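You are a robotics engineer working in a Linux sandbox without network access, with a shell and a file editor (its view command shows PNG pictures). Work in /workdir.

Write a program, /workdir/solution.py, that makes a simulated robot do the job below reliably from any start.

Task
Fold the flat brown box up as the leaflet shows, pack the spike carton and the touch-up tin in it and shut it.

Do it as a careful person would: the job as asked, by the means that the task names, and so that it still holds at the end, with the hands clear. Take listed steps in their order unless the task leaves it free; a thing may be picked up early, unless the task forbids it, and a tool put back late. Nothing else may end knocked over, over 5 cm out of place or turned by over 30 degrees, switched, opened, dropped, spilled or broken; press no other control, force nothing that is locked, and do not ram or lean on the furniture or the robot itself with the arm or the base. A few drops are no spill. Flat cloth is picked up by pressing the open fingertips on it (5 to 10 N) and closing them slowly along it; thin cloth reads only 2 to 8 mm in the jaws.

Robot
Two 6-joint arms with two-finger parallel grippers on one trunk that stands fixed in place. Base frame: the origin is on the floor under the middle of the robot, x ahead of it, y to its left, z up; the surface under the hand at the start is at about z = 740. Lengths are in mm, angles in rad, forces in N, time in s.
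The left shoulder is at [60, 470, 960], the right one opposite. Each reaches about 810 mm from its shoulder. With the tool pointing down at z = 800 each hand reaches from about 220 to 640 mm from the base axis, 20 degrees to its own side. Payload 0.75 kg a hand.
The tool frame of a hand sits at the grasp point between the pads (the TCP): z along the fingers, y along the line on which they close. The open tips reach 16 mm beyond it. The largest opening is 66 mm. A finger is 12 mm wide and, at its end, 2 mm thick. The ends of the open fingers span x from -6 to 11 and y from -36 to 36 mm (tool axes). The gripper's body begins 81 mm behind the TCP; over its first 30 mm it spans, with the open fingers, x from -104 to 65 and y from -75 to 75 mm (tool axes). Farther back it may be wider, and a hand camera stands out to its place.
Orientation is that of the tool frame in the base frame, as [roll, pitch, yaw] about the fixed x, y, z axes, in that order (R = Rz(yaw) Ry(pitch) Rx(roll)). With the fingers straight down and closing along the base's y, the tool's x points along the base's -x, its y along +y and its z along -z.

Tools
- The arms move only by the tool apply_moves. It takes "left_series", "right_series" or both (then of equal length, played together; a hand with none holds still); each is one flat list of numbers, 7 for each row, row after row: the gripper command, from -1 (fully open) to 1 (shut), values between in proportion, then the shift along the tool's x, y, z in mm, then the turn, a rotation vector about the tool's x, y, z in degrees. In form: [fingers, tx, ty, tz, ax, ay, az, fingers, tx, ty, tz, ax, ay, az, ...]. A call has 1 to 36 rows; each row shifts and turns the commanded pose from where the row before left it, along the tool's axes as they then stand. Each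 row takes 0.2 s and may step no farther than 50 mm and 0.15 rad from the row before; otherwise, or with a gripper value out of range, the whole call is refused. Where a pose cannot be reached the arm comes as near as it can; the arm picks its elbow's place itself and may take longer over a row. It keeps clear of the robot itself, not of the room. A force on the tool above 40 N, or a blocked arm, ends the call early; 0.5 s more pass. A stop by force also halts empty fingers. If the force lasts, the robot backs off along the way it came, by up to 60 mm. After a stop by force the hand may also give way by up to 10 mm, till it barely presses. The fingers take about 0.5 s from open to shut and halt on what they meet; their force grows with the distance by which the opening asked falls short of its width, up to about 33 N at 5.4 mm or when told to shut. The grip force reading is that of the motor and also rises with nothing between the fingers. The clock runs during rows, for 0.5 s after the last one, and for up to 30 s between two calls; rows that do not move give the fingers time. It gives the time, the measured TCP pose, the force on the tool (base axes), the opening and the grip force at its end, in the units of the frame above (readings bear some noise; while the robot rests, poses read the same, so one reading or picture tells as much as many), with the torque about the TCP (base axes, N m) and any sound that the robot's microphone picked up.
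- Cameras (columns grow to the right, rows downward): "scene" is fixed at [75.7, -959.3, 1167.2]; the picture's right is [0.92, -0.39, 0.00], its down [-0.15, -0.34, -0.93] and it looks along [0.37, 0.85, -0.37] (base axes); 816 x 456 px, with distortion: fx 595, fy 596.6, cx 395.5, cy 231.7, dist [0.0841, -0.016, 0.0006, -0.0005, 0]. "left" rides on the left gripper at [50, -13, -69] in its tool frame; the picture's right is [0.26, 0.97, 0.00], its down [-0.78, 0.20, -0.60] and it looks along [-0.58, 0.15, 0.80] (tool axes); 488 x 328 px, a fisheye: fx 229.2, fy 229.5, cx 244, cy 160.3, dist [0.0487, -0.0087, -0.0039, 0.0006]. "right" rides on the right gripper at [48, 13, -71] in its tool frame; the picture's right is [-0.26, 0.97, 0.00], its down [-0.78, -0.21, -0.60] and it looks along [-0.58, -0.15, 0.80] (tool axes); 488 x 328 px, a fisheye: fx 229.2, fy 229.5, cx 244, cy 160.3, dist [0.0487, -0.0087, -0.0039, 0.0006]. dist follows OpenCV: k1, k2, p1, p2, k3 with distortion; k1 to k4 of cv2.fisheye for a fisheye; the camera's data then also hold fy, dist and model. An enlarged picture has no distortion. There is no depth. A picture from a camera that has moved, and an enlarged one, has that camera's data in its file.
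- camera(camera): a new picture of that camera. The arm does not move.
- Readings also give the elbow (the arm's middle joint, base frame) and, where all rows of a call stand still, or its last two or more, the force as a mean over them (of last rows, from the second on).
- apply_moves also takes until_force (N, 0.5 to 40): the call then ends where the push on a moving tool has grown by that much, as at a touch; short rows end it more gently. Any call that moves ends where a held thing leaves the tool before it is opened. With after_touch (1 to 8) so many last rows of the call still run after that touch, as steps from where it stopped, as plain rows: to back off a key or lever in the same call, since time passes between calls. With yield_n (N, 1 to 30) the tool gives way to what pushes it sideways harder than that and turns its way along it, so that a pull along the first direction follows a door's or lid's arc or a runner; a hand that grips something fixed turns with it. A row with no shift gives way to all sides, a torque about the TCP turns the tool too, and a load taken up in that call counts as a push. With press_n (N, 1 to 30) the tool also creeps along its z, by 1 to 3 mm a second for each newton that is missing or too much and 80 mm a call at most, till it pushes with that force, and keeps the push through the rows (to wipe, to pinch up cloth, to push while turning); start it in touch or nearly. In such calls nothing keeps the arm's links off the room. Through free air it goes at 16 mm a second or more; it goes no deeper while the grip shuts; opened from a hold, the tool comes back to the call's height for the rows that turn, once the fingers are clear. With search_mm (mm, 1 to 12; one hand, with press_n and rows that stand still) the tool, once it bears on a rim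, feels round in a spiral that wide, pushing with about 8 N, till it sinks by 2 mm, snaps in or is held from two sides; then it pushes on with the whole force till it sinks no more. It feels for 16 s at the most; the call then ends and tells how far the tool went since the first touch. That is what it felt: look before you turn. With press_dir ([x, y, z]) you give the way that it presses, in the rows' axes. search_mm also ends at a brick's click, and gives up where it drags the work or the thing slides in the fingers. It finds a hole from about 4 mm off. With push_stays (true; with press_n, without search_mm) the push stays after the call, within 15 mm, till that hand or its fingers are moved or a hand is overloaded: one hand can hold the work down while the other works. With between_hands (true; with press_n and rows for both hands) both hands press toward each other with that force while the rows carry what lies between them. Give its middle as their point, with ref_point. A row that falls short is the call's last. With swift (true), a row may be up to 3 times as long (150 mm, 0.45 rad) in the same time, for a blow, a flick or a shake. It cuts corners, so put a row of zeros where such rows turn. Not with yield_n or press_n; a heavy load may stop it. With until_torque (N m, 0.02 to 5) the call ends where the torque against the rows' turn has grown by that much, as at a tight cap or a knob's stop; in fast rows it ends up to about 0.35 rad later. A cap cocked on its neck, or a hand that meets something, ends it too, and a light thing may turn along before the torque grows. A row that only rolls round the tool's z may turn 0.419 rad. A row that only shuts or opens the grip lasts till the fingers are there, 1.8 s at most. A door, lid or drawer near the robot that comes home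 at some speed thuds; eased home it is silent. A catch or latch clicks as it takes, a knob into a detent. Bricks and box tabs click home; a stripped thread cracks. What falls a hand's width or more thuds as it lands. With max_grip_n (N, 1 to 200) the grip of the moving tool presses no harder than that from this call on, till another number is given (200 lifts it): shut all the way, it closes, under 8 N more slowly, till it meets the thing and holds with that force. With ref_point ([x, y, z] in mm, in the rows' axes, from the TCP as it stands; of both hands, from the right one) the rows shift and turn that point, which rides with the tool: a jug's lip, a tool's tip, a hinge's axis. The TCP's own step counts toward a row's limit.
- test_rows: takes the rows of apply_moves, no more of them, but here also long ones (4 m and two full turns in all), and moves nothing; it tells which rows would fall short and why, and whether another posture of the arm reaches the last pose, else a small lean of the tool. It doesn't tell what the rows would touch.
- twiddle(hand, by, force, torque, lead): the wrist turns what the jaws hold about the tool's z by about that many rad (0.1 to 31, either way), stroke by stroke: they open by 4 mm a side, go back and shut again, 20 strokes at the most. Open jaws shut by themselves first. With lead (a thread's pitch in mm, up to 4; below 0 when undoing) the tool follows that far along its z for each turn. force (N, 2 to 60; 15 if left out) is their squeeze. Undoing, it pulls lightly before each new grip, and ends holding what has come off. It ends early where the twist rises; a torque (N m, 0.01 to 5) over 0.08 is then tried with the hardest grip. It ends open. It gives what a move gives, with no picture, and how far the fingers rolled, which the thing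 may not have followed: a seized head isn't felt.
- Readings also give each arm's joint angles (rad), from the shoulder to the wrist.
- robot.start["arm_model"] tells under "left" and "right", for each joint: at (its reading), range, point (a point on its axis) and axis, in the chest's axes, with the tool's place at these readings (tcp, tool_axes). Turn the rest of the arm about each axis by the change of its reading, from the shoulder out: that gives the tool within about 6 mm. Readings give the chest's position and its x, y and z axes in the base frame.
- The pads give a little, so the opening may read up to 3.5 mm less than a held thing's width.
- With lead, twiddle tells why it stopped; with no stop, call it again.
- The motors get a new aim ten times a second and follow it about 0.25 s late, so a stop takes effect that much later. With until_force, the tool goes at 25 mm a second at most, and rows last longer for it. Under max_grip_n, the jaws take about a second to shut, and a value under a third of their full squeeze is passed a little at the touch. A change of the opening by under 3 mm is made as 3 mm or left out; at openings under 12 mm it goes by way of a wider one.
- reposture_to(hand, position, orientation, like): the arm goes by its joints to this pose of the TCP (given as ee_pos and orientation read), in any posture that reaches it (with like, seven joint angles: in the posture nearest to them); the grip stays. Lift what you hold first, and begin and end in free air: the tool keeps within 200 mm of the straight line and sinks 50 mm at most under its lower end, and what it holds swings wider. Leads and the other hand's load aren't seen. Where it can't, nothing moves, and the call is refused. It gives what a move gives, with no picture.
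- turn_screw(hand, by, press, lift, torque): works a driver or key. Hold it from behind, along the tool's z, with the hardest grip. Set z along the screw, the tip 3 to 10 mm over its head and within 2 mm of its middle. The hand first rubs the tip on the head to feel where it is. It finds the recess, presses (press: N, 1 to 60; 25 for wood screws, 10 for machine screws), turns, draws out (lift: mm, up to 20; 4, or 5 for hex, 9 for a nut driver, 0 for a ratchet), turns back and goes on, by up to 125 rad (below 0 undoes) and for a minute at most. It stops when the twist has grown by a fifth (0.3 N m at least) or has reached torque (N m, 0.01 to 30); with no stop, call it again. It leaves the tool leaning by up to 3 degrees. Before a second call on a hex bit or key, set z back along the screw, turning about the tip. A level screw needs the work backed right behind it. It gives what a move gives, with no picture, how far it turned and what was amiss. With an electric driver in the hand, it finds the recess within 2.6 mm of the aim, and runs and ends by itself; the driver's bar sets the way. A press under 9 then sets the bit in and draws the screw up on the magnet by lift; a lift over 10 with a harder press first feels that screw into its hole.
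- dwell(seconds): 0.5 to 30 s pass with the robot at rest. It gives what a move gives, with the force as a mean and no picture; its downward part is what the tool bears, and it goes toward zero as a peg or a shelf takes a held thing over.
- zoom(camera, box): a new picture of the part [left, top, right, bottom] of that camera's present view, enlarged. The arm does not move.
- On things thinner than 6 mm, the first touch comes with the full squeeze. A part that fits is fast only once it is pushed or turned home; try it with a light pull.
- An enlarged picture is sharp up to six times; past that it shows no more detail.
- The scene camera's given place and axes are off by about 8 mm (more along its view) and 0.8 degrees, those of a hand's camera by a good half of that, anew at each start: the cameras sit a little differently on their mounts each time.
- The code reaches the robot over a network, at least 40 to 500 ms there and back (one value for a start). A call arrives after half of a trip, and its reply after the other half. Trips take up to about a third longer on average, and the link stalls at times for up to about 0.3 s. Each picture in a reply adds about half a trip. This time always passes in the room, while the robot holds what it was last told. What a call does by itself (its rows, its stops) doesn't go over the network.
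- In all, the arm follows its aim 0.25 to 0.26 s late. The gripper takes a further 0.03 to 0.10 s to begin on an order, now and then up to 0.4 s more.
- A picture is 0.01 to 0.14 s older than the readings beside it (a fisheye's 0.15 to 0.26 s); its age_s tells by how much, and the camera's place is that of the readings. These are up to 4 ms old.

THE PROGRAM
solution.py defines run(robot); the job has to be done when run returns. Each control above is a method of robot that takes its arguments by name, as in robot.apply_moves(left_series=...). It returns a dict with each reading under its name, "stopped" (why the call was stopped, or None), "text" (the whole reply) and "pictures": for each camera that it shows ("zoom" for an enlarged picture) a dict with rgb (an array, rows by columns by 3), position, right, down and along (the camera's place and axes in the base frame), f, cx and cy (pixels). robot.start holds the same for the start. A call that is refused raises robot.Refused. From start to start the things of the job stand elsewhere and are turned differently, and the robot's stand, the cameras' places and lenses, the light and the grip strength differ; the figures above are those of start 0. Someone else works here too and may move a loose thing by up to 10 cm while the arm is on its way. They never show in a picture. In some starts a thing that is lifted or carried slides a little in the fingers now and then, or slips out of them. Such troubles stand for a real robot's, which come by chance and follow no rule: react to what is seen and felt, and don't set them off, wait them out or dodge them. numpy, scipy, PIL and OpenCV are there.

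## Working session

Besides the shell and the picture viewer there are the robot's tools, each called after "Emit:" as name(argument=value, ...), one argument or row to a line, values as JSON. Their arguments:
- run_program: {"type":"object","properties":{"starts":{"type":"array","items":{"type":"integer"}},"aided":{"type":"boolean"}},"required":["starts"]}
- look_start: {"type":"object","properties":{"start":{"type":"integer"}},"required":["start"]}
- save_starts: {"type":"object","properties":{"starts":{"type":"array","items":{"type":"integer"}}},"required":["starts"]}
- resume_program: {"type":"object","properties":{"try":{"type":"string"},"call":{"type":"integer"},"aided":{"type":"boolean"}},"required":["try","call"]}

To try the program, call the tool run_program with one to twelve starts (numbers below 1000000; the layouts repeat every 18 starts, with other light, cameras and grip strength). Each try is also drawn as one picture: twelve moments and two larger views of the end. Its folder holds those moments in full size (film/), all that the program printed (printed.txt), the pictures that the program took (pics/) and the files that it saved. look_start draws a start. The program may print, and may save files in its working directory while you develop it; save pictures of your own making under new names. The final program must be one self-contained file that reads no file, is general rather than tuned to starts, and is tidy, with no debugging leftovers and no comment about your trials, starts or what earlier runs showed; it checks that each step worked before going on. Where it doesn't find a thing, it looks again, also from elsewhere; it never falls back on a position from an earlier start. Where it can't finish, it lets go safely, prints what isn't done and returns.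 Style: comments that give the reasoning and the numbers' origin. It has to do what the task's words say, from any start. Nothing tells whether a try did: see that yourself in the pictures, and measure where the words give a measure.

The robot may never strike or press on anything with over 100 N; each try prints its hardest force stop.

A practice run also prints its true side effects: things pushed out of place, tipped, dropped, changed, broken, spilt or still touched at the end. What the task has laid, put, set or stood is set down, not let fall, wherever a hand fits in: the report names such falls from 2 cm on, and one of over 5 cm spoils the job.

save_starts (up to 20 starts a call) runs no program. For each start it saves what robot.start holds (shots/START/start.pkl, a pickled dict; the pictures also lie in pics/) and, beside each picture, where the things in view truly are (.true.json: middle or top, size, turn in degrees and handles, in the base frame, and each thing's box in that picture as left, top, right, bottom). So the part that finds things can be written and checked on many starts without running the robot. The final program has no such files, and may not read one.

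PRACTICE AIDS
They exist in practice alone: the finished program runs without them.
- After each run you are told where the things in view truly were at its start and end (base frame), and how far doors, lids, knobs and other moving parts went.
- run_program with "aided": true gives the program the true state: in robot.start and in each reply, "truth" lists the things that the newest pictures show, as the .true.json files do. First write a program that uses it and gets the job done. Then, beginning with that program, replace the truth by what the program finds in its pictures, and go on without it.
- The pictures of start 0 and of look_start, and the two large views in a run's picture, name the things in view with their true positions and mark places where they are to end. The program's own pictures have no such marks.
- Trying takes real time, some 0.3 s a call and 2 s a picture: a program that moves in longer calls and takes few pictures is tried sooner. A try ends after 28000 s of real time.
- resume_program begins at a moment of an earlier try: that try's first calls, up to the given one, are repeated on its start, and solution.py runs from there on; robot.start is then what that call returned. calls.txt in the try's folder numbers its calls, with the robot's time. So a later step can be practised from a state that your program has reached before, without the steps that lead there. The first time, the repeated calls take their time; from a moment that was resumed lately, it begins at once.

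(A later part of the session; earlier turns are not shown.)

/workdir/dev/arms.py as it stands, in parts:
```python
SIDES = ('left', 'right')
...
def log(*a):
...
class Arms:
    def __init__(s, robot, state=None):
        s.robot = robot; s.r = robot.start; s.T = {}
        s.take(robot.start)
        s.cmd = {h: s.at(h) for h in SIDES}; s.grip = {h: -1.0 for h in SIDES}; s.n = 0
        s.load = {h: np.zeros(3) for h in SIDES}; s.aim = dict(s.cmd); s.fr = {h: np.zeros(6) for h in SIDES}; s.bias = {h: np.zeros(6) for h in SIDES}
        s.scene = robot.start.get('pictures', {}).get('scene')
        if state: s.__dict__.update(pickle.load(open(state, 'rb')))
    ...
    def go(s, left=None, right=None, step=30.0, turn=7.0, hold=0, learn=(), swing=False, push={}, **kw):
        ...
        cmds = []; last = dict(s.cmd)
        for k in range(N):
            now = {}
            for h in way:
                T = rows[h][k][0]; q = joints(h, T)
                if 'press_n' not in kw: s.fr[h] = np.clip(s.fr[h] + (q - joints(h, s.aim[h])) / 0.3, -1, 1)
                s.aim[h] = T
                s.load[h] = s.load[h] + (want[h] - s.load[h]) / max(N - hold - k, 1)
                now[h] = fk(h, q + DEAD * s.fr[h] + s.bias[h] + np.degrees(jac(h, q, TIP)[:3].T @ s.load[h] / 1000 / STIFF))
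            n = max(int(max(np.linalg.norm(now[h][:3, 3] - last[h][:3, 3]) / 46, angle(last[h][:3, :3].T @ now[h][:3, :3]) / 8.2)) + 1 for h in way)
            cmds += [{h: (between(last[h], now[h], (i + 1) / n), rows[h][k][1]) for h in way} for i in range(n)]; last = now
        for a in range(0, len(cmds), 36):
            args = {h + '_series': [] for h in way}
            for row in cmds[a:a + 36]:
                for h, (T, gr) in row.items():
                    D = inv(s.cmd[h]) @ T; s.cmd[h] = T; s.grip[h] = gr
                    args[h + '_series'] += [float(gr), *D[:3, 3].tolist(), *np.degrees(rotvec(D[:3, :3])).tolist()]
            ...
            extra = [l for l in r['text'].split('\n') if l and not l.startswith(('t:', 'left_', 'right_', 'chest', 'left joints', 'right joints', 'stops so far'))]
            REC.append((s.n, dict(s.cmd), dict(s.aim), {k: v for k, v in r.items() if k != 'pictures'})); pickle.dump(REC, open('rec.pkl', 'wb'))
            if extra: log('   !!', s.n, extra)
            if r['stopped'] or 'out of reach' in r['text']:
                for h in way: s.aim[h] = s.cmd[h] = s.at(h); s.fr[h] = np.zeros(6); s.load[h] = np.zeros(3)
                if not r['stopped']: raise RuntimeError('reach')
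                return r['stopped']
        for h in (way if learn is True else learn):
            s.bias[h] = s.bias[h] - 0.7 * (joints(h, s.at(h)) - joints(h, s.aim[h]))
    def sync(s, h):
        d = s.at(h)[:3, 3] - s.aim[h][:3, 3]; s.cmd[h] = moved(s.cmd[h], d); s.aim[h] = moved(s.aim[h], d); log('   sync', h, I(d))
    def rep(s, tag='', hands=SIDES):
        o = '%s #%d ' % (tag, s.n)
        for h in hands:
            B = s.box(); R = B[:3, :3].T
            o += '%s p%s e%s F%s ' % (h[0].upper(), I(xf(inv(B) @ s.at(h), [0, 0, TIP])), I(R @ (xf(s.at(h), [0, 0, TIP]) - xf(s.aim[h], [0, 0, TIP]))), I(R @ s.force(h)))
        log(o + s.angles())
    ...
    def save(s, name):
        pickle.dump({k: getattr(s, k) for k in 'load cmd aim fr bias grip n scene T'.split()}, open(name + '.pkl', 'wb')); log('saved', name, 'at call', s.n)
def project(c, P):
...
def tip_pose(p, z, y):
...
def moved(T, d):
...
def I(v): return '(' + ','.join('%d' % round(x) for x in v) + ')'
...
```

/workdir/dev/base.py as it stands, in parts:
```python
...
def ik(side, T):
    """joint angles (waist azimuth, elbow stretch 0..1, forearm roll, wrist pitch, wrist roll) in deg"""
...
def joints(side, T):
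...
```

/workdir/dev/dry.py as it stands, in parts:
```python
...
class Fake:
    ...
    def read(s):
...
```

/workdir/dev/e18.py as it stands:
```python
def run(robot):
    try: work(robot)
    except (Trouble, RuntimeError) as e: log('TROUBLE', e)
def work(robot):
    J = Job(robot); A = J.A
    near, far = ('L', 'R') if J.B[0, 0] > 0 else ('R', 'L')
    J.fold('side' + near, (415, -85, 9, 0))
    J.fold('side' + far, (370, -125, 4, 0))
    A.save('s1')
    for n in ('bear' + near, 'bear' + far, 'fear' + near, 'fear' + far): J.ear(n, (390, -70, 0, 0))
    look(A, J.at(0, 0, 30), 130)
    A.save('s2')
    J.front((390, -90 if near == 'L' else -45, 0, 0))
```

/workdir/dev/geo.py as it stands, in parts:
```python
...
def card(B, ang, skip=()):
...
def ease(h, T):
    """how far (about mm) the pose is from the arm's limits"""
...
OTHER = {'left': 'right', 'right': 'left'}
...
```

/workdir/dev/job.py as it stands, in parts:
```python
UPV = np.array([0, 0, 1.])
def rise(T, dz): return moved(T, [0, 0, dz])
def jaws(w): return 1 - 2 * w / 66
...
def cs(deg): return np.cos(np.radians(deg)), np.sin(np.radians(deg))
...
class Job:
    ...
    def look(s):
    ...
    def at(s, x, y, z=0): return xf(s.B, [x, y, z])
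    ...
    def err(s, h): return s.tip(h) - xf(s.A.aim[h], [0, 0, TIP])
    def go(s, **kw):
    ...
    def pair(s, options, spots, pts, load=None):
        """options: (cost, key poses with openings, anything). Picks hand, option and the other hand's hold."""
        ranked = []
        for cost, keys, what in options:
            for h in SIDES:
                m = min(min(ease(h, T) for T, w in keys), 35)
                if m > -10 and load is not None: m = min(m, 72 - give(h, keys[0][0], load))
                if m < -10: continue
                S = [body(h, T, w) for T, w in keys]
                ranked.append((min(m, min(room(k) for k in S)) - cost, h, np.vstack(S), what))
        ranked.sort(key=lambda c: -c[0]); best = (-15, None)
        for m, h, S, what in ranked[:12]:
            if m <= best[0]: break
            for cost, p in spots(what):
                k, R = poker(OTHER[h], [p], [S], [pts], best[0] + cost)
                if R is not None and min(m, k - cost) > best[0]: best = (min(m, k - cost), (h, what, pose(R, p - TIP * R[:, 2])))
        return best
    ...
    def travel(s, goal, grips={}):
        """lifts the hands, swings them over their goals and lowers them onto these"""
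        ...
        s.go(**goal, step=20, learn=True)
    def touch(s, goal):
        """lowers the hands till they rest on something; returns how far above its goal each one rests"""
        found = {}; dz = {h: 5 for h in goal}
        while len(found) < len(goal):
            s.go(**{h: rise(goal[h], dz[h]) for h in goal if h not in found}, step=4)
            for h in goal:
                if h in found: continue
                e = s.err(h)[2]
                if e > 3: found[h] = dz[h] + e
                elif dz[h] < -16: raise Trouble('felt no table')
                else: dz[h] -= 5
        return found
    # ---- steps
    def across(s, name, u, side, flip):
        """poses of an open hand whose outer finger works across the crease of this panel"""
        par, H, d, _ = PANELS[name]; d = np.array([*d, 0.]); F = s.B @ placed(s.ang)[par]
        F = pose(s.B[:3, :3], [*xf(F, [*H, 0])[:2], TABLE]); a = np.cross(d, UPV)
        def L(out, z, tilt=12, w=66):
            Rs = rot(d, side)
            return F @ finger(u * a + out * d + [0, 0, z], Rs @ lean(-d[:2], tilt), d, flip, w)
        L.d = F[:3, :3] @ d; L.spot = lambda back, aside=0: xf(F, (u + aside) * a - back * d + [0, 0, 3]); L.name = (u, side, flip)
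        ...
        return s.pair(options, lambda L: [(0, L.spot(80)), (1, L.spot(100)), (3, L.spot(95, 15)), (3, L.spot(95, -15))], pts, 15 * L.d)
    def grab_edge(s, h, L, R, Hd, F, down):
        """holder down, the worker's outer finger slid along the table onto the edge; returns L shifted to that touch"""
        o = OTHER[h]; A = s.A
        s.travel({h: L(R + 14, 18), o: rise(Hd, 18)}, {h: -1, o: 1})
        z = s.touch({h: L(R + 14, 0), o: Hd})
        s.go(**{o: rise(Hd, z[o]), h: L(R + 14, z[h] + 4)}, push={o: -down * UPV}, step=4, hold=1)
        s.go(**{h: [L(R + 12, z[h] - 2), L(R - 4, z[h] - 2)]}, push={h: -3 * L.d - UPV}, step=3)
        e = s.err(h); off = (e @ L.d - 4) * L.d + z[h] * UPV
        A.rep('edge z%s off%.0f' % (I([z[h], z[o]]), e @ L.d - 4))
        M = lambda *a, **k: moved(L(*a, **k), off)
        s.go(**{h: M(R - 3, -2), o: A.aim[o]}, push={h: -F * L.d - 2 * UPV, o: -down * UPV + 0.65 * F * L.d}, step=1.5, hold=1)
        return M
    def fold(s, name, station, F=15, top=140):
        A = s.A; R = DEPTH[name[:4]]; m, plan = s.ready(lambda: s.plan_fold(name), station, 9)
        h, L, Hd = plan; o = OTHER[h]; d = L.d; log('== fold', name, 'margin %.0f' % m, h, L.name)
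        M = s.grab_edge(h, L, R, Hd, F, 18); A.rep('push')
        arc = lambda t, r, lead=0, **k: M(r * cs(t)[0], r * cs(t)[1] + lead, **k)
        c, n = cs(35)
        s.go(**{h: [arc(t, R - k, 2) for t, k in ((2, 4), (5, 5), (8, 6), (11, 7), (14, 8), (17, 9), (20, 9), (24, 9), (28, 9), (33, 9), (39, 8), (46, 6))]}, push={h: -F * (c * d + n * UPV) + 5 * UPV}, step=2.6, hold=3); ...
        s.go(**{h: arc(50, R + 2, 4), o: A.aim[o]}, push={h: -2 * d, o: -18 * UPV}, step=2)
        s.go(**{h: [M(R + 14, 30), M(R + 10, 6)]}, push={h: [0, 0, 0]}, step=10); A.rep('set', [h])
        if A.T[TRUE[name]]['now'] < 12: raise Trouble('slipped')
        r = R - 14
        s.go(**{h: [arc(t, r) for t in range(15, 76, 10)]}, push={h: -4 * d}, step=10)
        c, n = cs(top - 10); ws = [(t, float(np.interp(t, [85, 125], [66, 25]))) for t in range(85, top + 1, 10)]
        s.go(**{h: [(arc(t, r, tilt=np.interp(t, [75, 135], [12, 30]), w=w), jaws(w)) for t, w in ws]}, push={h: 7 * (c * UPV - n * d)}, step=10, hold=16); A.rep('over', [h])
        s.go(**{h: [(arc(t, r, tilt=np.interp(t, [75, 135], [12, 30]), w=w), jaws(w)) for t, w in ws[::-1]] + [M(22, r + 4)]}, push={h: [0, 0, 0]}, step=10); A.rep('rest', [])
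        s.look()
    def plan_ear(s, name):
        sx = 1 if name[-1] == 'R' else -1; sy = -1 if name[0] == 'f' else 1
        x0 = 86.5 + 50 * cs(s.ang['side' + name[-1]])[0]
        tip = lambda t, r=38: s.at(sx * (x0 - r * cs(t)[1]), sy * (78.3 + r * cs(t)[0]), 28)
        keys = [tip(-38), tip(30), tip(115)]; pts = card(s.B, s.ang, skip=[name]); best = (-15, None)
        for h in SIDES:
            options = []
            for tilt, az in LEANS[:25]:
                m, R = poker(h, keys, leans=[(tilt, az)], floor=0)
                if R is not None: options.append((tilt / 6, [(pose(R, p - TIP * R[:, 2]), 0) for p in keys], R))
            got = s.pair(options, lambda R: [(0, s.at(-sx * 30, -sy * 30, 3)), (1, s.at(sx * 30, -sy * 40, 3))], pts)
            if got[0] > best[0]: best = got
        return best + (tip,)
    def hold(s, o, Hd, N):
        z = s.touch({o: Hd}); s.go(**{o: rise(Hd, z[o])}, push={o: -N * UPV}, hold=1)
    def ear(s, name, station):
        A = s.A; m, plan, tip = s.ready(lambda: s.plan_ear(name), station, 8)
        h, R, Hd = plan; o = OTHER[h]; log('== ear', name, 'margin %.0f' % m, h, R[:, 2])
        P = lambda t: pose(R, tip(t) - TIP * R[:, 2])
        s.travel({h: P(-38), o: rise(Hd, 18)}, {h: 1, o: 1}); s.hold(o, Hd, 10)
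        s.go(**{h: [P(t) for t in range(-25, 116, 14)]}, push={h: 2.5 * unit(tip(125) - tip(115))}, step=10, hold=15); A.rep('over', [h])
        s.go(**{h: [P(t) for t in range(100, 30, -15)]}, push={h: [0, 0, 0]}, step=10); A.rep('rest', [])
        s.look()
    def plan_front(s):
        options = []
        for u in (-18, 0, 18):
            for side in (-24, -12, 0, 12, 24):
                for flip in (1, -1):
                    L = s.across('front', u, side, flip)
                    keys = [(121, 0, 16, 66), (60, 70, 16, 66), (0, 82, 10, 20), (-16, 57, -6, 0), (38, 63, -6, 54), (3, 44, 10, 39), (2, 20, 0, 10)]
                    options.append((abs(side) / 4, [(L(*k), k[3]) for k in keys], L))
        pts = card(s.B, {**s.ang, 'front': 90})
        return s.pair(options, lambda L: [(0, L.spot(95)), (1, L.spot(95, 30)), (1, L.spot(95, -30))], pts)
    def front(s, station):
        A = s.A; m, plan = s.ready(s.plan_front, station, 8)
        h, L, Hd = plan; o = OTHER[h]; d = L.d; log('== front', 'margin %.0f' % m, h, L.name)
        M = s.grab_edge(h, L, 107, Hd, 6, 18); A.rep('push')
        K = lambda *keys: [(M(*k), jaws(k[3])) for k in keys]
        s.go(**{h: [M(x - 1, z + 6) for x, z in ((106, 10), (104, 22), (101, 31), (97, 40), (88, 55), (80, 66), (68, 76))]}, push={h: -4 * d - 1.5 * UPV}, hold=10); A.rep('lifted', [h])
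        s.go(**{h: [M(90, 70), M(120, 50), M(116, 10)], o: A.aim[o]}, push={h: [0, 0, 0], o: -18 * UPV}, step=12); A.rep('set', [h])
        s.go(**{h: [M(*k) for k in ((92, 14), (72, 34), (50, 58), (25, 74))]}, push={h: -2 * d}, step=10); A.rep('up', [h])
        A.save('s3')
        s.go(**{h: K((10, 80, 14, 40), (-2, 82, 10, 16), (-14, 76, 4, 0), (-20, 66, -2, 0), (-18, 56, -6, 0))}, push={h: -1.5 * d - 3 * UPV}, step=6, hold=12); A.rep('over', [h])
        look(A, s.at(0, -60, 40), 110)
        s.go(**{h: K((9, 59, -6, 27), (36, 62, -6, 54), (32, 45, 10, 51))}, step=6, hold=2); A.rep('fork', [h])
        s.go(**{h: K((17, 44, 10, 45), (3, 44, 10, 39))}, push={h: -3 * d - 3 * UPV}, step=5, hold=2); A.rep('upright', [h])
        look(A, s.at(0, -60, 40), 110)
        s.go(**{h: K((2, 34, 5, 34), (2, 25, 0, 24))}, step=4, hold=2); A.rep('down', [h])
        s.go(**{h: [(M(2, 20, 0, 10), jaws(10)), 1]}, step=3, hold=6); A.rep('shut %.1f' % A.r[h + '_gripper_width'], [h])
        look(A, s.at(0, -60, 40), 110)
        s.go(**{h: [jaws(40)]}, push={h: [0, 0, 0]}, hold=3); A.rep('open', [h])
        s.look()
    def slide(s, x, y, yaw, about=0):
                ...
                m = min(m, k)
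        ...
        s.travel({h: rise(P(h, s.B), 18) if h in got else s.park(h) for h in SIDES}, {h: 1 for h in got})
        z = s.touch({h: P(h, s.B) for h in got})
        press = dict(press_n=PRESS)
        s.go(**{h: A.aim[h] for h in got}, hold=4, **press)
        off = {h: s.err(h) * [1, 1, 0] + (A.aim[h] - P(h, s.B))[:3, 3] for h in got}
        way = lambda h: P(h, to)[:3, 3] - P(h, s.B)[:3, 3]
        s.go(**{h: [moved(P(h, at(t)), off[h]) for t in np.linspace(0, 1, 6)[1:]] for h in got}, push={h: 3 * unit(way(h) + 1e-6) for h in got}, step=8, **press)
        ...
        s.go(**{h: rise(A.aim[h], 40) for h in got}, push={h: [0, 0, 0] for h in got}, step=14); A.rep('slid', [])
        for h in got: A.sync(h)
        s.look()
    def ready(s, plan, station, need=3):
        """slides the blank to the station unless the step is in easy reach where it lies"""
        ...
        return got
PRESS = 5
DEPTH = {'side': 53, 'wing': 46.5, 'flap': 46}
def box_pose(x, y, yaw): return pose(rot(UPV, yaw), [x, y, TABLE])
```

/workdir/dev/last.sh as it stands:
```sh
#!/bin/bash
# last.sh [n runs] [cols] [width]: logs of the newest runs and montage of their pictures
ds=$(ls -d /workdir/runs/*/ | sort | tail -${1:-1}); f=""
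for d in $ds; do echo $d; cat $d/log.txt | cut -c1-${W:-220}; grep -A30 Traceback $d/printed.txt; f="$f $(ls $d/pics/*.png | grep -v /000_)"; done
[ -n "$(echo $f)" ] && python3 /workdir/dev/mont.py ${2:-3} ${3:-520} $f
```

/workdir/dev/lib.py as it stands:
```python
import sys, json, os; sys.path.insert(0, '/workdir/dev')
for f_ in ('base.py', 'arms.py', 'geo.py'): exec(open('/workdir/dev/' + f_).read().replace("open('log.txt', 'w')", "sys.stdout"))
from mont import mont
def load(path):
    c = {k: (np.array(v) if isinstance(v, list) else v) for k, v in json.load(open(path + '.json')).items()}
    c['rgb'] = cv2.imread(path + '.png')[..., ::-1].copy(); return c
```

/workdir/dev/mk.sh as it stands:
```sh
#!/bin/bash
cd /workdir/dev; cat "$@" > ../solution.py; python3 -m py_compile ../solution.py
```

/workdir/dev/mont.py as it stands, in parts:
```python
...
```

Emit:
run_program(
  starts=[3],
  aided=true,
)

```text
start 3: the program ran to its end; ended at 91 s after 38 calls; force stops 0; side effects: kit box is still touched; picture: runs/030_start3/film.png
truly, at the start (base frame, mm): flat brown box middle [442.0, 9.0, 742.0], turned -164.0 degrees; spike carton middle [620.0, 271.0, 750.0], turned 24.0 degrees; flat brown box inside top [442.0, 8.0, 743.0], turned -164.0 degrees; touch-up tin middle [347.0, 264.0, 750.0], turned 120.0 degrees; flat brown box right side middle [333.0, -23.0, 742.0], turned to -0.0 degrees (shut 90.0, open 0.0); flat brown box right front ear middle [303.0, 81.0, 742.0], turned to -0.0 degrees (shut 90.0, open 0.0); flat brown box right back ear middle [364.0, -126.0, 742.0], turned to -0.0 degrees (shut 90.0, open 0.0); flat brown box inner wall middle [395.0, 170.0, 742.0], turned to 0.0 degrees (shut 90.0, open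 0.0); flat brown box wall top middle [403.0, 142.0, 742.0], turned to -0.0 degrees (shut 90.0, open 0.0); flat brown box front wall middle [411.0, 113.0, 742.0], turned to 0.0 degrees (shut 90.0, open 0.0); flat brown box back wall middle [473.0, -94.0, 742.0], turned to -0.1 degrees (shut 90.0, open 0.0); flat brown box right lid wing middle [404.0, -225.0, 741.0], turned to -0.0 degrees (shut 90.0, open 0.0); flat brown box left front ear middle [520.0, 144.0, 742.0], turned to -0.0 degrees (shut 90.0, open 0.0); flat brown box left side middle [551.0, 41.0, 742.0], turned to -0.0 degrees (shut 90.0, open 0.0); flat brown box lid middle [502.0, -193.0, 741.0], turned to 0.1 degrees (shut 90.0, open 0.0); flat brown box left back ear middle [581.0, -62.0, 742.0], turned to -0.0 degrees (shut 90.0, open 0.0)
truly, at the end (base frame, mm): flat brown box middle [374.0, -88.0, 741.0], turned -175.0 degrees; spike carton middle [620.0, 271.0, 750.0], turned 24.0 degrees; flat brown box inside top [375.0, -90.0, 743.0], turned -175.0 degrees; touch-up tin middle [347.0, 264.0, 750.0], turned 120.0 degrees; flat brown box left side middle [487.0, -79.0, 742.0], turned to 0.2 degrees (shut 90.0, open 0.0); flat brown box left back ear middle [496.0, -186.0, 742.0], turned to 0.3 degrees (shut 90.0, open 0.0); flat brown box back wall middle [383.0, -196.0, 741.0], turned to 0.0 degrees (shut 90.0, open 0.0); flat brown box front wall middle [366.0, 20.0, 742.0], turned to 0.0 degrees (shut 90.0, open 0.0); flat brown box right side middle [281.0, -96.0, 767.0], turned to 74.9 degrees (shut 90.0, open 0.0); flat brown box left front ear middle [479.0, 28.0, 742.0], turned to 0.4 degrees (shut 90.0, open 0.0); flat brown box wall top middle [363.0, 50.0, 742.0], turned to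 0.1 degrees (shut 90.0, open 0.0); flat brown box right back ear middle [289.0, -203.0, 767.0], turned to -1.2 degrees (shut 90.0, open 0.0); flat brown box right front ear middle [272.0, 12.0, 767.0], turned to -1.2 degrees (shut 90.0, open 0.0); flat brown box inner wall middle [361.0, 79.0, 742.0], turned to -0.0 degrees (shut 90.0, open 0.0); flat brown box lid middle [391.0, -299.0, 742.0], turned to -0.0 degrees (shut 90.0, open 0.0); flat brown box right lid wing middle [289.0, -310.0, 742.0], turned to 0.9 degrees (shut 90.0, open 0.0)
truly, parts that move: flat brown box right side turns from 90 (shut) to 0 (open) degrees: -0 at the start, -0 to 134.9 on the way, 74.9 at the end; flat brown box right front ear turns from 90 (shut) to 0 (open) degrees: -0 at the start, -1.3 to 0.2 on the way, -1.2 at the end; flat brown box right back ear turns from 90 (shut) to 0 (open) degrees: -0 at the start, -1.3 to 0.2 on the way, -1.2 at the end; flat brown box inner wall turns from 90 (shut) to 0 (open) degrees: 0 at the start, 0 to 0 on the way, -0 at the end; flat brown box wall top turns from 90 (shut) to 0 (open) degrees: -0 at the start, -0 to 0.2 on the way, 0.1 at the end; flat brown box front wall turns from 90 (shut) to 0 (open) degrees: 0 at the start, 0 to 0.5 on the way, 0 at the end; flat brown box back wall turns from 90 (shut) to 0 (open) degrees: -0.1 at the start, -0.1 to 0.1 on the way, 0 at the end; flat brown box right lid wing turns from 90 (shut) to 0 (open) degrees: -0 at the start, -0 to 0.9 on the way, 0.9 at the end
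```

```bash
cd /workdir; dev/last.sh 1 2>&1 | grep -v '^ *File\|^ *\^\|^ *~\|Traceback'
```

```text
/workdir/runs/030_start3/
== fold sideR margin 17 right (-36, 0, 1)
edge z(-1,7) off2 #8 L p(-13,37,10) e(0,-1,0) F(-3,8,11) R p(110,34,6) e(6,-2,2) F(11,6,10) box(442,11,741) y-164 t0 
push #9 L p(-11,37,10) e(1,-1,0) F(-13,2,15) R p(106,33,7) e(-2,-1,3) F(14,-7,8) box(442,11,741) y-163 t0 
lifted #10 R p(89,36,45) e(-3,4,4) F(12,-2,2) box(443,10,741) y-162 t0 RS=47 
set #12 R p(124,29,12) e(2,-1,0) F(4,4,3) box(443,10,741) y-162 t0 RS=20 
over #14 R p(52,34,34) e(-3,0,1) F(0,-2,6) box(445,11,741) y-162 t0 RBE=-1 RFE=-1 RS=135 
rest #15 box(445,11,741) y-162 t0 RBE=-1 RFE=-1 RS=76 
== slide (370,-125) margin 34 {'left': -110, 'right': 110}
slid #26 box(378,-101,742) y-172 t0 RBE=-1 RFE=-1 RLW=1 RS=75 
   sync left (-5,3,-2)
   sync right (-5,-1,5)
== fold sideL margin 18 right (36, 24, -1)
edge z(0,7) off-2 #34 L p(3,22,10) e(-4,-3,-1) F(-1,5,9) R p(-107,41,7) e(-2,0,2) F(-12,-2,0) box(376,-97,741) y-172 t0 RBE=-1 RFE=-1 RLW=1 RS=75 
push #35 L p(-14,17,10) e(-18,-10,-1) F(9,0,12) R p(-105,41,7) e(2,-1,2) F(-20,-1,1) box(373,-95,741) y-173 t0 RBE=-1 RFE=-1 RLW=1 RS=75 
lifted #36 R p(-55,23,31) e(33,-22,-12) F(-9,-5,-3) box(376,-88,741) y-175 t0 RBE=-1 RFE=-1 RLW=1 RS=75 
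set #38 R p(-120,42,13) e(0,-2,0) F(-2,-1,3) box(374,-88,741) y-175 t0 RBE=-1 RFE=-1 RLW=1 RS=75 
TROUBLE slipped
```

```bash
cd /workdir/dev
python3 - <<'E'
s=open('arms.py').read()
a=s.index("    def sync(s, h):"); b=s.index("    def rep(s,")
s=s[:a]+s[b:]
s=s.replace("s.bias[h] = s.bias[h] - 0.7 * (joints(h, s.at(h)) - joints(h, s.aim[h]))","s.cmd[h] = moved(s.cmd[h], s.at(h)[:3, 3] - s.aim[h][:3, 3])")
s=s.replace(" + s.bias[h] + "," + ").replace("; s.bias = {h: np.zeros(6) for h in SIDES}","").replace("fr bias grip","fr grip")
open('arms.py','w').write(s)
s=open('job.py').read()
s=s.replace("        for h in got: A.sync(h)\n","").replace("PRESS = 5","PRESS = 8")
a=s.index("        z = s.touch({h: L(R + 14, 0), o: Hd})"); b=s.index("        s.go(**{h: [L(R + 12, z[h] - 2), L(R - 4")
s=s[:a]+'''        s.hold(o, Hd, down, 0.45 * F * L.d)
        z = s.touch({h: L(R + 14, 0)}); s.go(**{h: L(R + 14, z[h] + 2)})
'''+s[b:]
s=s.replace("I([z[h], z[o]])","I([z[h]])").replace("s.go(**{h: M(R - 3, -2), o: A.aim[o]}, push={h: -F * L.d - 2 * UPV, o: -down * UPV + 0.65 * F * L.d}, step=1.5, hold=1)","s.go(**{h: M(R - 3, -2)}, push={h: -F * L.d - 2 * UPV}, step=1.5, hold=1)")
s=s.replace("M = s.grab_edge(h, L, R, Hd, F, 18)","M = s.grab_edge(h, L, R, Hd, F, 24)")
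s=s.replace("s.go(**{h: arc(50, R + 2, 4), o: A.aim[o]}, push={h: -2 * d, o: -18 * UPV}, step=2)","s.go(**{h: arc(50, R + 2, 4)}, push={h: -2 * d}, step=2)")
s=s.replace("s.go(**{h: [M(90, 70), M(120, 50), M(116, 10)], o: A.aim[o]}, push={h: [0, 0, 0], o: -18 * UPV}, step=12)","s.go(**{h: [M(90, 70), M(120, 50), M(116, 10)]}, push={h: [0, 0, 0]}, step=12)")
a=s.index("    def hold(s, o, Hd, N):"); b=s.index("    def ear(s")
s=s[:a]+'''    def hold(s, o, Hd, N, counter=0):
        down = Hd[:3, :3].T @ -UPV
        s.go(**{o: rise(Hd, 4)}, step=5)
        s.go(**{o: rise(Hd, 2)}, push={o: -0.5 * N * UPV}, step=0.7, hold=6, press_n=N, press_dir=down.tolist())
        if np.any(counter): s.go(**{o: rise(Hd, 2)}, push={o: counter - 0.5 * N * UPV}, hold=5, press_n=N, press_dir=down.tolist())
'''+s[b:]
open('job.py','w').write(s)
E
./mk.sh base.py arms.py geo.py job.py e18.py && echo ok
```

```text
ok
```

Emit:
run_program(
  starts=[3],
  aided=true,
)

```text
start 3: the program ran to its end; ended at 277 s after 111 calls; force stops 0; side effects: kit box is still touched; picture: runs/031_start3/film.png
truly, at the start (base frame, mm): flat brown box middle [442.0, 9.0, 742.0], turned -164.0 degrees; spike carton middle [620.0, 271.0, 750.0], turned 24.0 degrees; flat brown box inside top [442.0, 8.0, 743.0], turned -164.0 degrees; touch-up tin middle [347.0, 264.0, 750.0], turned 120.0 degrees; flat brown box right side middle [333.0, -23.0, 742.0], turned to -0.0 degrees (shut 90.0, open 0.0); flat brown box right front ear middle [303.0, 81.0, 742.0], turned to -0.0 degrees (shut 90.0, open 0.0); flat brown box right back ear middle [364.0, -126.0, 742.0], turned to -0.0 degrees (shut 90.0, open 0.0); flat brown box inner wall middle [395.0, 170.0, 742.0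], turned to 0.0 degrees (shut 90.0, open 0.0); flat brown box wall top middle [403.0, 142.0, 742.0], turned to -0.0 degrees (shut 90.0, open 0.0); flat brown box front wall middle [411.0, 113.0, 742.0], turned to 0.0 degrees (shut 90.0, open 0.0); flat brown box back wall middle [473.0, -94.0, 742.0], turned to -0.1 degrees (shut 90.0, open 0.0); flat brown box right lid wing middle [404.0, -225.0, 741.0], turned to -0.0 degrees (shut 90.0, open 0.0); flat brown box left front ear middle [520.0, 144.0, 742.0], turned to -0.0 degrees (shut 90.0, open 0.0); flat brown box left side middle [551.0, 41.0, 742.0], turned to -0.0 degrees (shut 90.0, open 0.0); flat brown box lid middle [502.0, -193.0, 741.0], turned to 0.1 degrees (shut 90.0, open 0.0); flat brown box left back ear middle [581.0, -62.0, 742.0], turned to -0.0 degrees (shut 90.0, open 0.0)
truly, at the end (base frame, mm): flat brown box middle [379.0, -60.0, 741.0], turned -174.0 degrees; spike carton middle [620.0, 271.0, 750.0], turned 24.0 degrees; flat brown box inside top [379.0, -62.0, 743.0], turned -174.0 degrees; touch-up tin middle [347.0, 264.0, 750.0], turned 120.0 degrees; flat brown box front wall middle [367.0, 48.0, 742.0], turned to 0.6 degrees (shut 90.0, open 0.0); flat brown box wall top middle [364.0, 77.0, 742.0], turned to 0.4 degrees (shut 90.0, open 0.0); flat brown box left side middle [470.0, -50.0, 768.0], turned to 78.8 degrees (shut 90.0, open 0.0); flat brown box inner wall middle [361.0, 107.0, 743.0], turned to 0.6 degrees (shut 90.0, open 0.0); flat brown box right front ear middle [276.0, 37.0, 767.0], turned to 1.2 degrees (shut 90.0, open 0.0); flat brown box left front ear middle [455.0, 56.0, 768.0], turned to 6.5 degrees (shut 90.0, open 0.0); flat brown box back wall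 middle [391.0, -168.0, 742.0], turned to 0.1 degrees (shut 90.0, open 0.0); flat brown box left back ear middle [484.0, -156.0, 767.0], turned to -4.4 degrees (shut 90.0, open 0.0); flat brown box right side middle [287.0, -70.0, 767.0], turned to 76.3 degrees (shut 90.0, open 0.0); flat brown box right back ear middle [299.0, -177.0, 767.0], turned to 0.6 degrees (shut 90.0, open 0.0); flat brown box lid middle [402.0, -270.0, 742.0], turned to -0.1 degrees (shut 90.0, open 0.0); flat brown box left lid wing middle [505.0, -262.0, 742.0], turned to 0.2 degrees (shut 90.0, open 0.0)
truly, parts that move: flat brown box right side turns from 90 (shut) to 0 (open) degrees: -0 at the start, -0 to 136.3 on the way, 76.3 at the end; flat brown box right front ear turns from 90 (shut) to 0 (open) degrees: -0 at the start, -3.4 to 1.8 on the way, 1.2 at the end; flat brown box right back ear turns from 90 (shut) to 0 (open) degrees: -0 at the start, -3.4 to 9.6 on the way, 0.6 at the end; flat brown box inner wall turns from 90 (shut) to 0 (open) degrees: 0 at the start, 0 to 1.2 on the way, 0.6 at the end; flat brown box wall top turns from 90 (shut) to 0 (open) degrees: -0 at the start, -0 to 3.3 on the way, 0.4 at the end; flat brown box front wall turns from 90 (shut) to 0 (open) degrees: 0 at the start, -4.9 to 1 on the way, 0.6 at the end; flat brown box back wall turns from 90 (shut) to 0 (open) degrees: -0.1 at the start, -1.3 to 1.3 on the way, 0.1 at the end; flat brown box right lid wing turns from 90 (shut) to 0 (open) degrees: -0 at the start, -0 to 0.3 on the way, 0.3 at the end
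```

```bash
cd /workdir; dev/last.sh 1 2>&1 | grep -v '^ *File\|^ *\^\|^ *~\|Traceback'
```

```text
/workdir/runs/031_start3/
== fold sideR margin 17 right (-36, 0, 1)
edge z(-1) off-0 #11 L p(-13,38,10) e(-2,7,5) F(-6,-4,23) R p(110,27,6) e(4,-2,2) F(12,6,10) box(446,5,741) y-164 t0 
push #12 L p(-13,38,10) e(-3,7,5) F(-6,-4,22) R p(105,29,6) e(-1,-1,2) F(20,1,8) box(446,5,741) y-164 t0 
lifted #13 R p(86,28,49) e(-5,1,7) F(11,-2,4) box(447,5,741) y-163 t0 RS=52 
set #15 R p(122,24,13) e(1,-1,1) F(3,2,2) box(447,4,741) y-163 t0 RS=24 
over #17 R p(50,28,35) e(-2,1,2) F(1,-1,8) box(447,4,741) y-163 t0 RBE=-3 RFE=-3 RS=136 
rest #18 box(447,4,741) y-163 t0 RBE=-1 RFE=-1 RS=77 
== slide (370,-125) margin 34 {'left': -110, 'right': 110}
slid #28 box(352,-115,742) y-175 t0 RBE=-1 RFE=-1 RS=76 
== fold sideL margin 19 right (36, 24, -1)
edge z(0) off4 #39 L p(5,21,9) e(-11,9,4) F(10,-3,25) R p(-104,28,9) e(-8,0,4) F(-15,-4,-3) box(360,-123,741) y-175 t0 LS=3 RBE=-1 RFE=-1 RS=76 
push #40 L p(5,21,9) e(-11,9,4) F(9,-3,26) R p(-105,28,7) e(-3,0,2) F(-11,4,4) box(360,-123,741) y-175 t0 RBE=-1 RFE=-1 RS=76 
lifted #41 R p(-85,30,49) e(0,1,6) F(-16,0,5) box(359,-123,741) y-175 t0 LS=52 RBE=-1 RFE=-1 RS=76 
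set #43 R p(-114,26,14) e(0,-2,1) F(-1,-2,3) box(360,-123,741) y-175 t0 LS=24 RBE=-1 RFE=-1 RS=76 
over #45 R p(-42,27,35) e(4,-1,1) F(3,4,8) box(360,-123,741) y-175 t0 LBE=-10 LFE=-10 LS=139 RBE=-1 RFE=-1 RS=76 
rest #46 box(360,-123,741) y-175 t0 LS=79 RBE=-1 RFE=-1 RS=76 
saved s1 at call 46
== ear bearR margin 30 right [-0.  -0.2 -1. ]
over #53 R p(89,74,26) e(9,-2,-2) F(6,6,1) box(375,-107,742) y-175 t0 BW=-1 LS=79 L=1 RBE=10 RFE=-1 RS=106 
rest #54 box(375,-107,741) y-175 t0 LS=79 RBE=7 RFE=-1 RS=96 
== ear bearL margin 33 right [-0.2  0.1 -1. ]
over #61 R p(-65,59,35) e(-4,-1,7) F(3,4,1) box(377,-108,741) y-176 t0 FW=1 LFE=-1 LS=131 RBE=1 RFE=-1 RS=77 
rest #62 box(376,-109,742) y-177 t0 FW=1 LBE=2 LFE=-1 LS=118 RBE=1 RFE=-1 RS=77 
== ear fearR margin 31 left [-0.  -0.2 -1. ]
over #68 L p(91,-45,27) e(17,10,-1) F(5,-7,1) box(376,-113,741) y173 t0 LBE=4 LFE=-1 LS=78 RS=107 
rest #69 box(378,-111,741) y171 t0 LBE=4 LFE=-1 LS=78 RFE=2 RS=95 
== slide (390,-70) margin 34 {'left': -110, 'right': 110}
slid #79 box(396,-69,742) y176 t0 LBE=4 LFE=-1 LS=78 RFE=1 RS=76 
== ear fearL margin 31 left [ 0.2 -0.4 -0.9]
over #85 L p(-94,-86,33) e(-30,-26,5) F(0,-12,5) box(396,-67,743) y177 t1 BW=1 FW=-5 LBE=-11 LFE=17 LS=110 RFE=1 RS=76 WT=3 
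rest #86 box(389,-61,743) y-178 t1 BW=1 FW=-4 IW=1 LBE=-4 LFE=14 LS=111 RFE=1 RS=76 WT=3 
saved s2 at call 87
== front margin 14 left (-18, 0, -1)
edge z(1) off6 #98 L p(-6,-162,8) e(-5,-9,2) F(8,-19,20) R p(-27,11,-1) e(-5,-4,-6) F(4,7,18) box(378,-61,741) y-174 t0 IW=1 LBE=-4 LFE=6 LS=79 RFE=1 RS=76 WT=1 
push #99 L p(-5,-159,9) e(-3,0,3) F(-6,-2,5) R p(-26,11,-1) e(-5,-5,-6) F(5,7,21) box(379,-61,741) y-174 t0 IW=1 LBE=-4 LFE=6 LS=79 RFE=1 RS=76 WT=1 
lifted #100 L p(12,-116,88) e(10,6,-2) F(4,-4,0) box(379,-61,741) y-174 t0 LBE=-4 LFE=6 LS=79 RFE=1 RS=76 
set #101 L p(2,-175,13) e(3,-4,-5) F(4,-4,2) box(379,-61,741) y-174 t0 LBE=-4 LFE=6 LS=79 RFE=1 RS=76 
up #102 L p(10,-77,78) e(6,3,-4) F(5,-7,0) box(379,-61,741) y-174 t0 LBE=-4 LFE=6 LS=79 RFE=1 RS=76 
saved s3 at call 102
over #103 L p(9,-69,49) e(3,0,-8) F(4,-9,1) box(379,-60,741) y-174 t0 LBE=-4 LFE=6 LS=79 RFE=1 RS=76 
fork #105 L p(8,-94,42) e(4,-1,-8) F(-5,7,-3) box(379,-60,741) y-174 t0 LBE=-4 LFE=6 LS=79 RFE=1 RS=76 
upright #106 L p(14,-68,42) e(8,2,-6) F(4,-6,1) box(379,-60,741) y-174 t0 LBE=-4 LFE=6 LS=79 RFE=1 RS=76 
down #108 L p(12,-74,20) e(8,3,-6) F(4,-8,2) box(379,-60,741) y-174 t0 LBE=-4 LFE=6 LS=79 RFE=1 RS=76 
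shut 0.0 #109 L p(13,-80,13) e(9,3,-8) F(-4,9,-3) box(379,-60,741) y-174 t0 LBE=-4 LFE=6 LS=79 RFE=1 RS=76 
open #111 L p(4,-86,14) e(0,-3,-7) F(-4,7,-3) box(379,-60,741) y-174 t0 LBE=-4 LFE=6 LS=79 RFE=1 RS=76 
```

```bash
cd /workdir/dev
python3 - <<'E'
s=open('job.py').read()
a=s.index("    def grab_edge("); b=s.index("    def fold(")
s=s[:a]+'''    def bear(s, h, way, N, **kw):
        """moves one hand while it keeps pressing straight down with N"""
        s.go(**{h: way}, press_n=N, press_dir=(s.A.cmd[h][:3, :3].T @ -UPV).tolist(), **kw)
    def grab_edge(s, h, L, R, Hd, F, down):
        """holder down, the worker's outer finger slid along the table onto the edge"""
        o = OTHER[h]; A = s.A
        s.travel({h: L(R + 12, 14), o: rise(Hd, 14)}, {h: -1, o: 1})
        s.hold(o, Hd, down)
        s.go(**{h: L(R + 12, 4)}, step=5); s.bear(h, L(R + 12, 0), 3, step=1, hold=4)
        s.bear(h, L(R - 1, 0), 3, push={h: -0.45 * F * L.d}, step=1.5, hold=2); A.rep('edge')
        s.go(**{h: L(R - 3, 0), o: A.aim[o]}, push={h: -F * L.d, o: A.load[o] + 0.5 * F * L.d}, step=0.5, hold=1)
        return L
'''+s[b:]
a=s.index("    def plan_ear("); b=s.index("    def plan_front(")
s=s[:a]+'''    def plan_ear(s, name):
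        sx = 1 if name[-1] == 'R' else -1; sy = -1 if name[0] == 'f' else 1; options = []
        for flip in (1, -1):
            def P(t, out=0, flip=flip):
                c, n = cs(t); u = np.array([-sx * n, sy * c, 0]); across = np.array([sx * c, sy * n, 0])
                return s.B @ tip_pose([sx * 86.5, sy * 78.3, 25] + 34 * u + out * across, -UPV, flip * across)
            if abs(ik('left', P(0))[4]) < 999: options.append((0, [(P(t), 20) for t in (0, 35, 70, 105, 140)], P))
        spots = [(0, s.at(-sx * 25, -sy * 40, 3)), (1, s.at(0, -sy * 55, 3)), (2, s.at(-sx * 25, -sy * 60, 3))]
        return s.pair(options, lambda P: spots, card(s.B, s.ang, skip=[name]))
    def hold(s, o, Hd, N):
        s.go(**{o: rise(Hd, 4)}, step=5)
        s.bear(o, rise(Hd, 2), N, push={o: -0.7 * N * UPV}, step=0.5, hold=6)
    def ear(s, name, station):
        A = s.A; m, plan = s.ready(lambda: s.plan_ear(name), station, 8)
        h, P, Hd = plan; o = OTHER[h]; log('== ear', name, 'margin %.0f' % m, h)
        s.travel({h: P(0, 7), o: rise(Hd, 14)}, {h: jaws(50), o: 1}); s.hold(o, Hd, 20)
        s.go(**{h: [(P(0, 2), 1), 1]}, hold=2); A.rep('grip %.1f' % A.r[h + '_gripper_width'])
        s.go(**{h: [P(t) for t in range(7, 141, 7)]}, turn=8, hold=14); A.rep('over', [h])
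        s.go(**{h: [P(t) for t in range(133, 76, -7)] + [jaws(26)]}, turn=8, hold=2); A.rep('rest', [])
        s.look()
'''+s[b:]
s=s.replace("            if abs(ik('left', P(0))[4]) < 999: options","            options")
s=s.replace("""                m = min(min(ease(h, T) for T, w in keys), 35)
                if m > -10 and""","""                m = min(min(ease(h, T) for T, w in keys), 35)
                if np.abs(np.diff([ik(h, T)[4] for T, w in keys])).max() > 150: continue
                if m > -10 and""")
s=s.replace("M = s.grab_edge(h, L, 107, Hd, 6, 18)","M = s.grab_edge(h, L, 107, Hd, 8, 20)")
s=s.replace("[M(x - 1, z + 6) for x, z in","[M(x - 5, z + 4) for x, z in").replace("push={h: -4 * d - 1.5 * UPV}, hold=10)","push={h: -6 * d - 2 * UPV}, step=5, hold=10)")
a=s.index("        z = s.touch({h: P(h, s.B) for h in got})"); b=s.index("        off = {h: s.err(h)")
s=s[:a]+'''        press = dict(press_n=PRESS)
        s.go(**{h: rise(P(h, s.B), 4) for h in got}, step=5)
        s.go(**{h: P(h, s.B) for h in got}, step=1, hold=5, **press)
'''+s[b:]
a=s.index("    def touch("); b=s.index("    # ---- steps")
s=s[:a]+s[b:]
open('job.py','w').write(s)
E
cat > /tmp/map2.py <<'E'
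exec(open('/workdir/dev/lib.py').read()); exec(open('/workdir/dev/job.py').read())
J=Job.__new__(Job); J.ang={}
def f(p): return '%3.0f%s '%(p[0],p[1][0][0] if p[1] else '-')
for yaw in map(int,sys.argv[1:]):
  for x in (360,385,410):
    for y in (-120,-80,-40,0):
        J.B=box_pose(x,y,yaw); o='yaw %d %d %d: '%(yaw,x,y)
        near,far=('L','R') if abs(yaw)<90 else ('R','L')
        J.ang={'sideR':78,'sideL':78}; o+=' ears'
        for e in ('fear'+near,'fear'+far,'bear'+near,'bear'+far): o+=f(J.plan_ear(e))
        J.ang={'sideR':80,'sideL':80,'fearR':75,'fearL':75,'bearR':75,'bearL':75}; o+=' front'+f(J.plan_front())
        print(o,flush=True)
E
(timeout 550 python3 /tmp/map2.py 0 > /tmp/a.txt &  timeout 550 python3 /tmp/map2.py 180 > /tmp/b.txt; wait); cat /tmp/a.txt /tmp/b.txt
```

```text
yaw 0 360 -120:  ears 23r  27r   8l -15-  front 16r 
yaw 0 360 -80:  ears 24r  29r  22l -15-  front 15r 
yaw 0 360 -40:  ears 24r  30r  23l   9l  front 14r 
yaw 0 360 0:  ears 23r  30r  23l  30l  front 14r 
yaw 0 385 -120:  ears 28r  29r  -3l -15-  front 16r 
yaw 0 385 -80:  ears 25r  30r  23l -15-  front 15r 
yaw 0 385 -40:  ears 23r  30r  24l -15-  front 15r 
yaw 0 385 0:  ears 22r  23r  22l  23l  front 14r 
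yaw 0 410 -120:  ears 28r  30r -15- -15-  front 15r 
yaw 0 410 -80:  ears 28r  30r  21l -15-  front 15r 
yaw 0 410 -40:  ears 28r  30r  24l -15-  front 14r 
yaw 0 410 0:  ears 26r   6r  26l   6l  front 13r 
yaw 180 360 -120:  ears  8l -15-  23r  27r  front -5l 
yaw 180 360 -80:  ears 22l -15-  24r  29r  front 13l 
yaw 180 360 -40:  ears 23l   9l  24r  30r  front 13l 
yaw 180 360 0:  ears 23l  30l  23r  30r  front 14l 
yaw 180 385 -120:  ears -3l -15-  28r  29r  front -6l 
yaw 180 385 -80:  ears 23l -15-  25r  30r  front  8l 
yaw 180 385 -40:  ears 24l -15-  23r  30r  front 13l 
yaw 180 385 0:  ears 22l  23l  22r  23r  front 14l 
yaw 180 410 -120:  ears-15- -15-  28r  30r  front-10l 
yaw 180 410 -80:  ears 21l -15-  28r  30r  front  8l 
yaw 180 410 -40:  ears 24l -15-  28r  30r  front 14l 
yaw 180 410 0:  ears 26l   6l  26r   6r  front 13l 
```

```bash
cd /workdir/dev; sed -i 's/J.ear(n, (390, -70, 0, 0))/J.ear(n, (372, -3, 0, 0))/; s/J.front((390, -90 if near == .L. else -45, 0, 0))/J.front((380, -20, 0, 0))/' e18.py; ./mk.sh base.py arms.py geo.py job.py e18.py && echo ok
```

```text
ok
```

Emit:
run_program(
  starts=[3],
  aided=true,
)

```text
start 3: the program ran to its end; ended at 274 s after 97 calls; force stops 1, the hardest at 40 N; side effects: kit box is still touched; kit box inner is still touched; picture: runs/032_start3/film.png
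truly, at the start (base frame, mm): flat brown box middle [442.0, 9.0, 742.0], turned -164.0 degrees; spike carton middle [620.0, 271.0, 750.0], turned 24.0 degrees; flat brown box inside top [442.0, 8.0, 743.0], turned -164.0 degrees; touch-up tin middle [347.0, 264.0, 750.0], turned 120.0 degrees; flat brown box right side middle [333.0, -23.0, 742.0], turned to -0.0 degrees (shut 90.0, open 0.0); flat brown box right front ear middle [303.0, 81.0, 742.0], turned to -0.0 degrees (shut 90.0, open 0.0); flat brown box right back ear middle [364.0, -126.0, 742.0], turned to -0.0 degrees (shut 90.0, open 0.0); flat brown box inner wall middle [395.0, 170.0, 742.0], turned to 0.0 degrees (shut 90.0, open 0.0); flat brown box wall top middle [403.0, 142.0, 742.0], turned to -0.0 degrees (shut 90.0, open 0.0); flat brown box front wall middle [411.0, 113.0, 742.0], turned to 0.0 degrees (shut 90.0, open 0.0); flat brown box back wall middle [473.0, -94.0, 742.0], turned to -0.1 degrees (shut 90.0, open 0.0); flat brown box right lid wing middle [404.0, -225.0, 741.0], turned to -0.0 degrees (shut 90.0, open 0.0); flat brown box left front ear middle [520.0, 144.0, 742.0], turned to -0.0 degrees (shut 90.0, open 0.0); flat brown box left side middle [551.0, 41.0, 742.0], turned to -0.0 degrees (shut 90.0, open 0.0); flat brown box lid middle [502.0, -193.0, 741.0], turned to 0.1 degrees (shut 90.0, open 0.0); flat brown box left back ear middle [581.0, -62.0, 742.0], turned to -0.0 degrees (shut 90.0, open 0.0)
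truly, at the end (base frame, mm): flat brown box middle [372.0, -7.0, 741.0], turned -180.0 degrees; spike carton middle [620.0, 271.0, 750.0], turned 24.0 degrees; flat brown box inside top [372.0, -8.0, 743.0], turned -180.0 degrees; touch-up tin middle [347.0, 264.0, 750.0], turned 120.0 degrees; flat brown box inner wall middle [371.0, 83.0, 790.0], turned to 8.8 degrees (shut 90.0, open 0.0); flat brown box wall top middle [371.0, 110.0, 780.0], turned to 107.3 degrees (shut 90.0, open 0.0); flat brown box front wall middle [371.0, 94.0, 760.0], turned to 43.4 degrees (shut 90.0, open 0.0); flat brown box right front ear middle [308.0, 61.0, 772.0], turned to 110.3 degrees (shut 90.0, open 0.0); flat brown box left side middle [462.0, -6.0, 768.0], turned to 82.1 degrees (shut 90.0, open 0.0); flat brown box left back ear middle [435.0, -95.0, 771.0], turned to 69.3 degrees (shut 90.0, open 0.0); flat brown box left front ear middle [434.0, 63.0, 772.0], turned to 108.3 degrees (shut 90.0, open 0.0); flat brown box back wall middle [372.0, -115.0, 741.0], turned to 0.0 degrees (shut 90.0, open 0.0); flat brown box right back ear middle [309.0, -93.0, 772.0], turned to 73.6 degrees (shut 90.0, open 0.0); flat brown box right side middle [281.0, -7.0, 768.0], turned to 81.1 degrees (shut 90.0, open 0.0); flat brown box lid middle [373.0, -218.0, 742.0], turned to -0.0 degrees (shut 90.0, open 0.0); flat brown box left lid wing middle [475.0, -221.0, 742.0], turned to 0.2 degrees (shut 90.0, open 0.0)
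truly, parts that move: flat brown box right side turns from 90 (shut) to 0 (open) degrees: -0 at the start, -0 to 136.5 on the way, 81.1 at the end; flat brown box right front ear turns from 90 (shut) to 0 (open) degrees: -0 at the start, -3.8 to 139.3 on the way, 110.3 at the end; flat brown box right back ear turns from 90 (shut) to 0 (open) degrees: -0 at the start, -5.1 to 137.7 on the way, 73.6 at the end; flat brown box inner wall turns from 90 (shut) to 0 (open) degrees: 0 at the start, 0 to 17 on the way, 8.8 at the end; flat brown box wall top turns from 90 (shut) to 0 (open) degrees: -0 at the start, -0 to 108.9 on the way, 107.3 at the end; flat brown box front wall turns from 90 (shut) to 0 (open) degrees: 0 at the start, -0.1 to 55.2 on the way, 43.4 at the end; flat brown box back wall turns from 90 (shut) to 0 (open) degrees: -0.1 at the start, -0.1 to 0.5 on the way, 0 at the end; flat brown box right lid wing turns from 90 (shut) to 0 (open) degrees: -0 at the start, -0 to 0.3 on the way, 0.3 at the end
```

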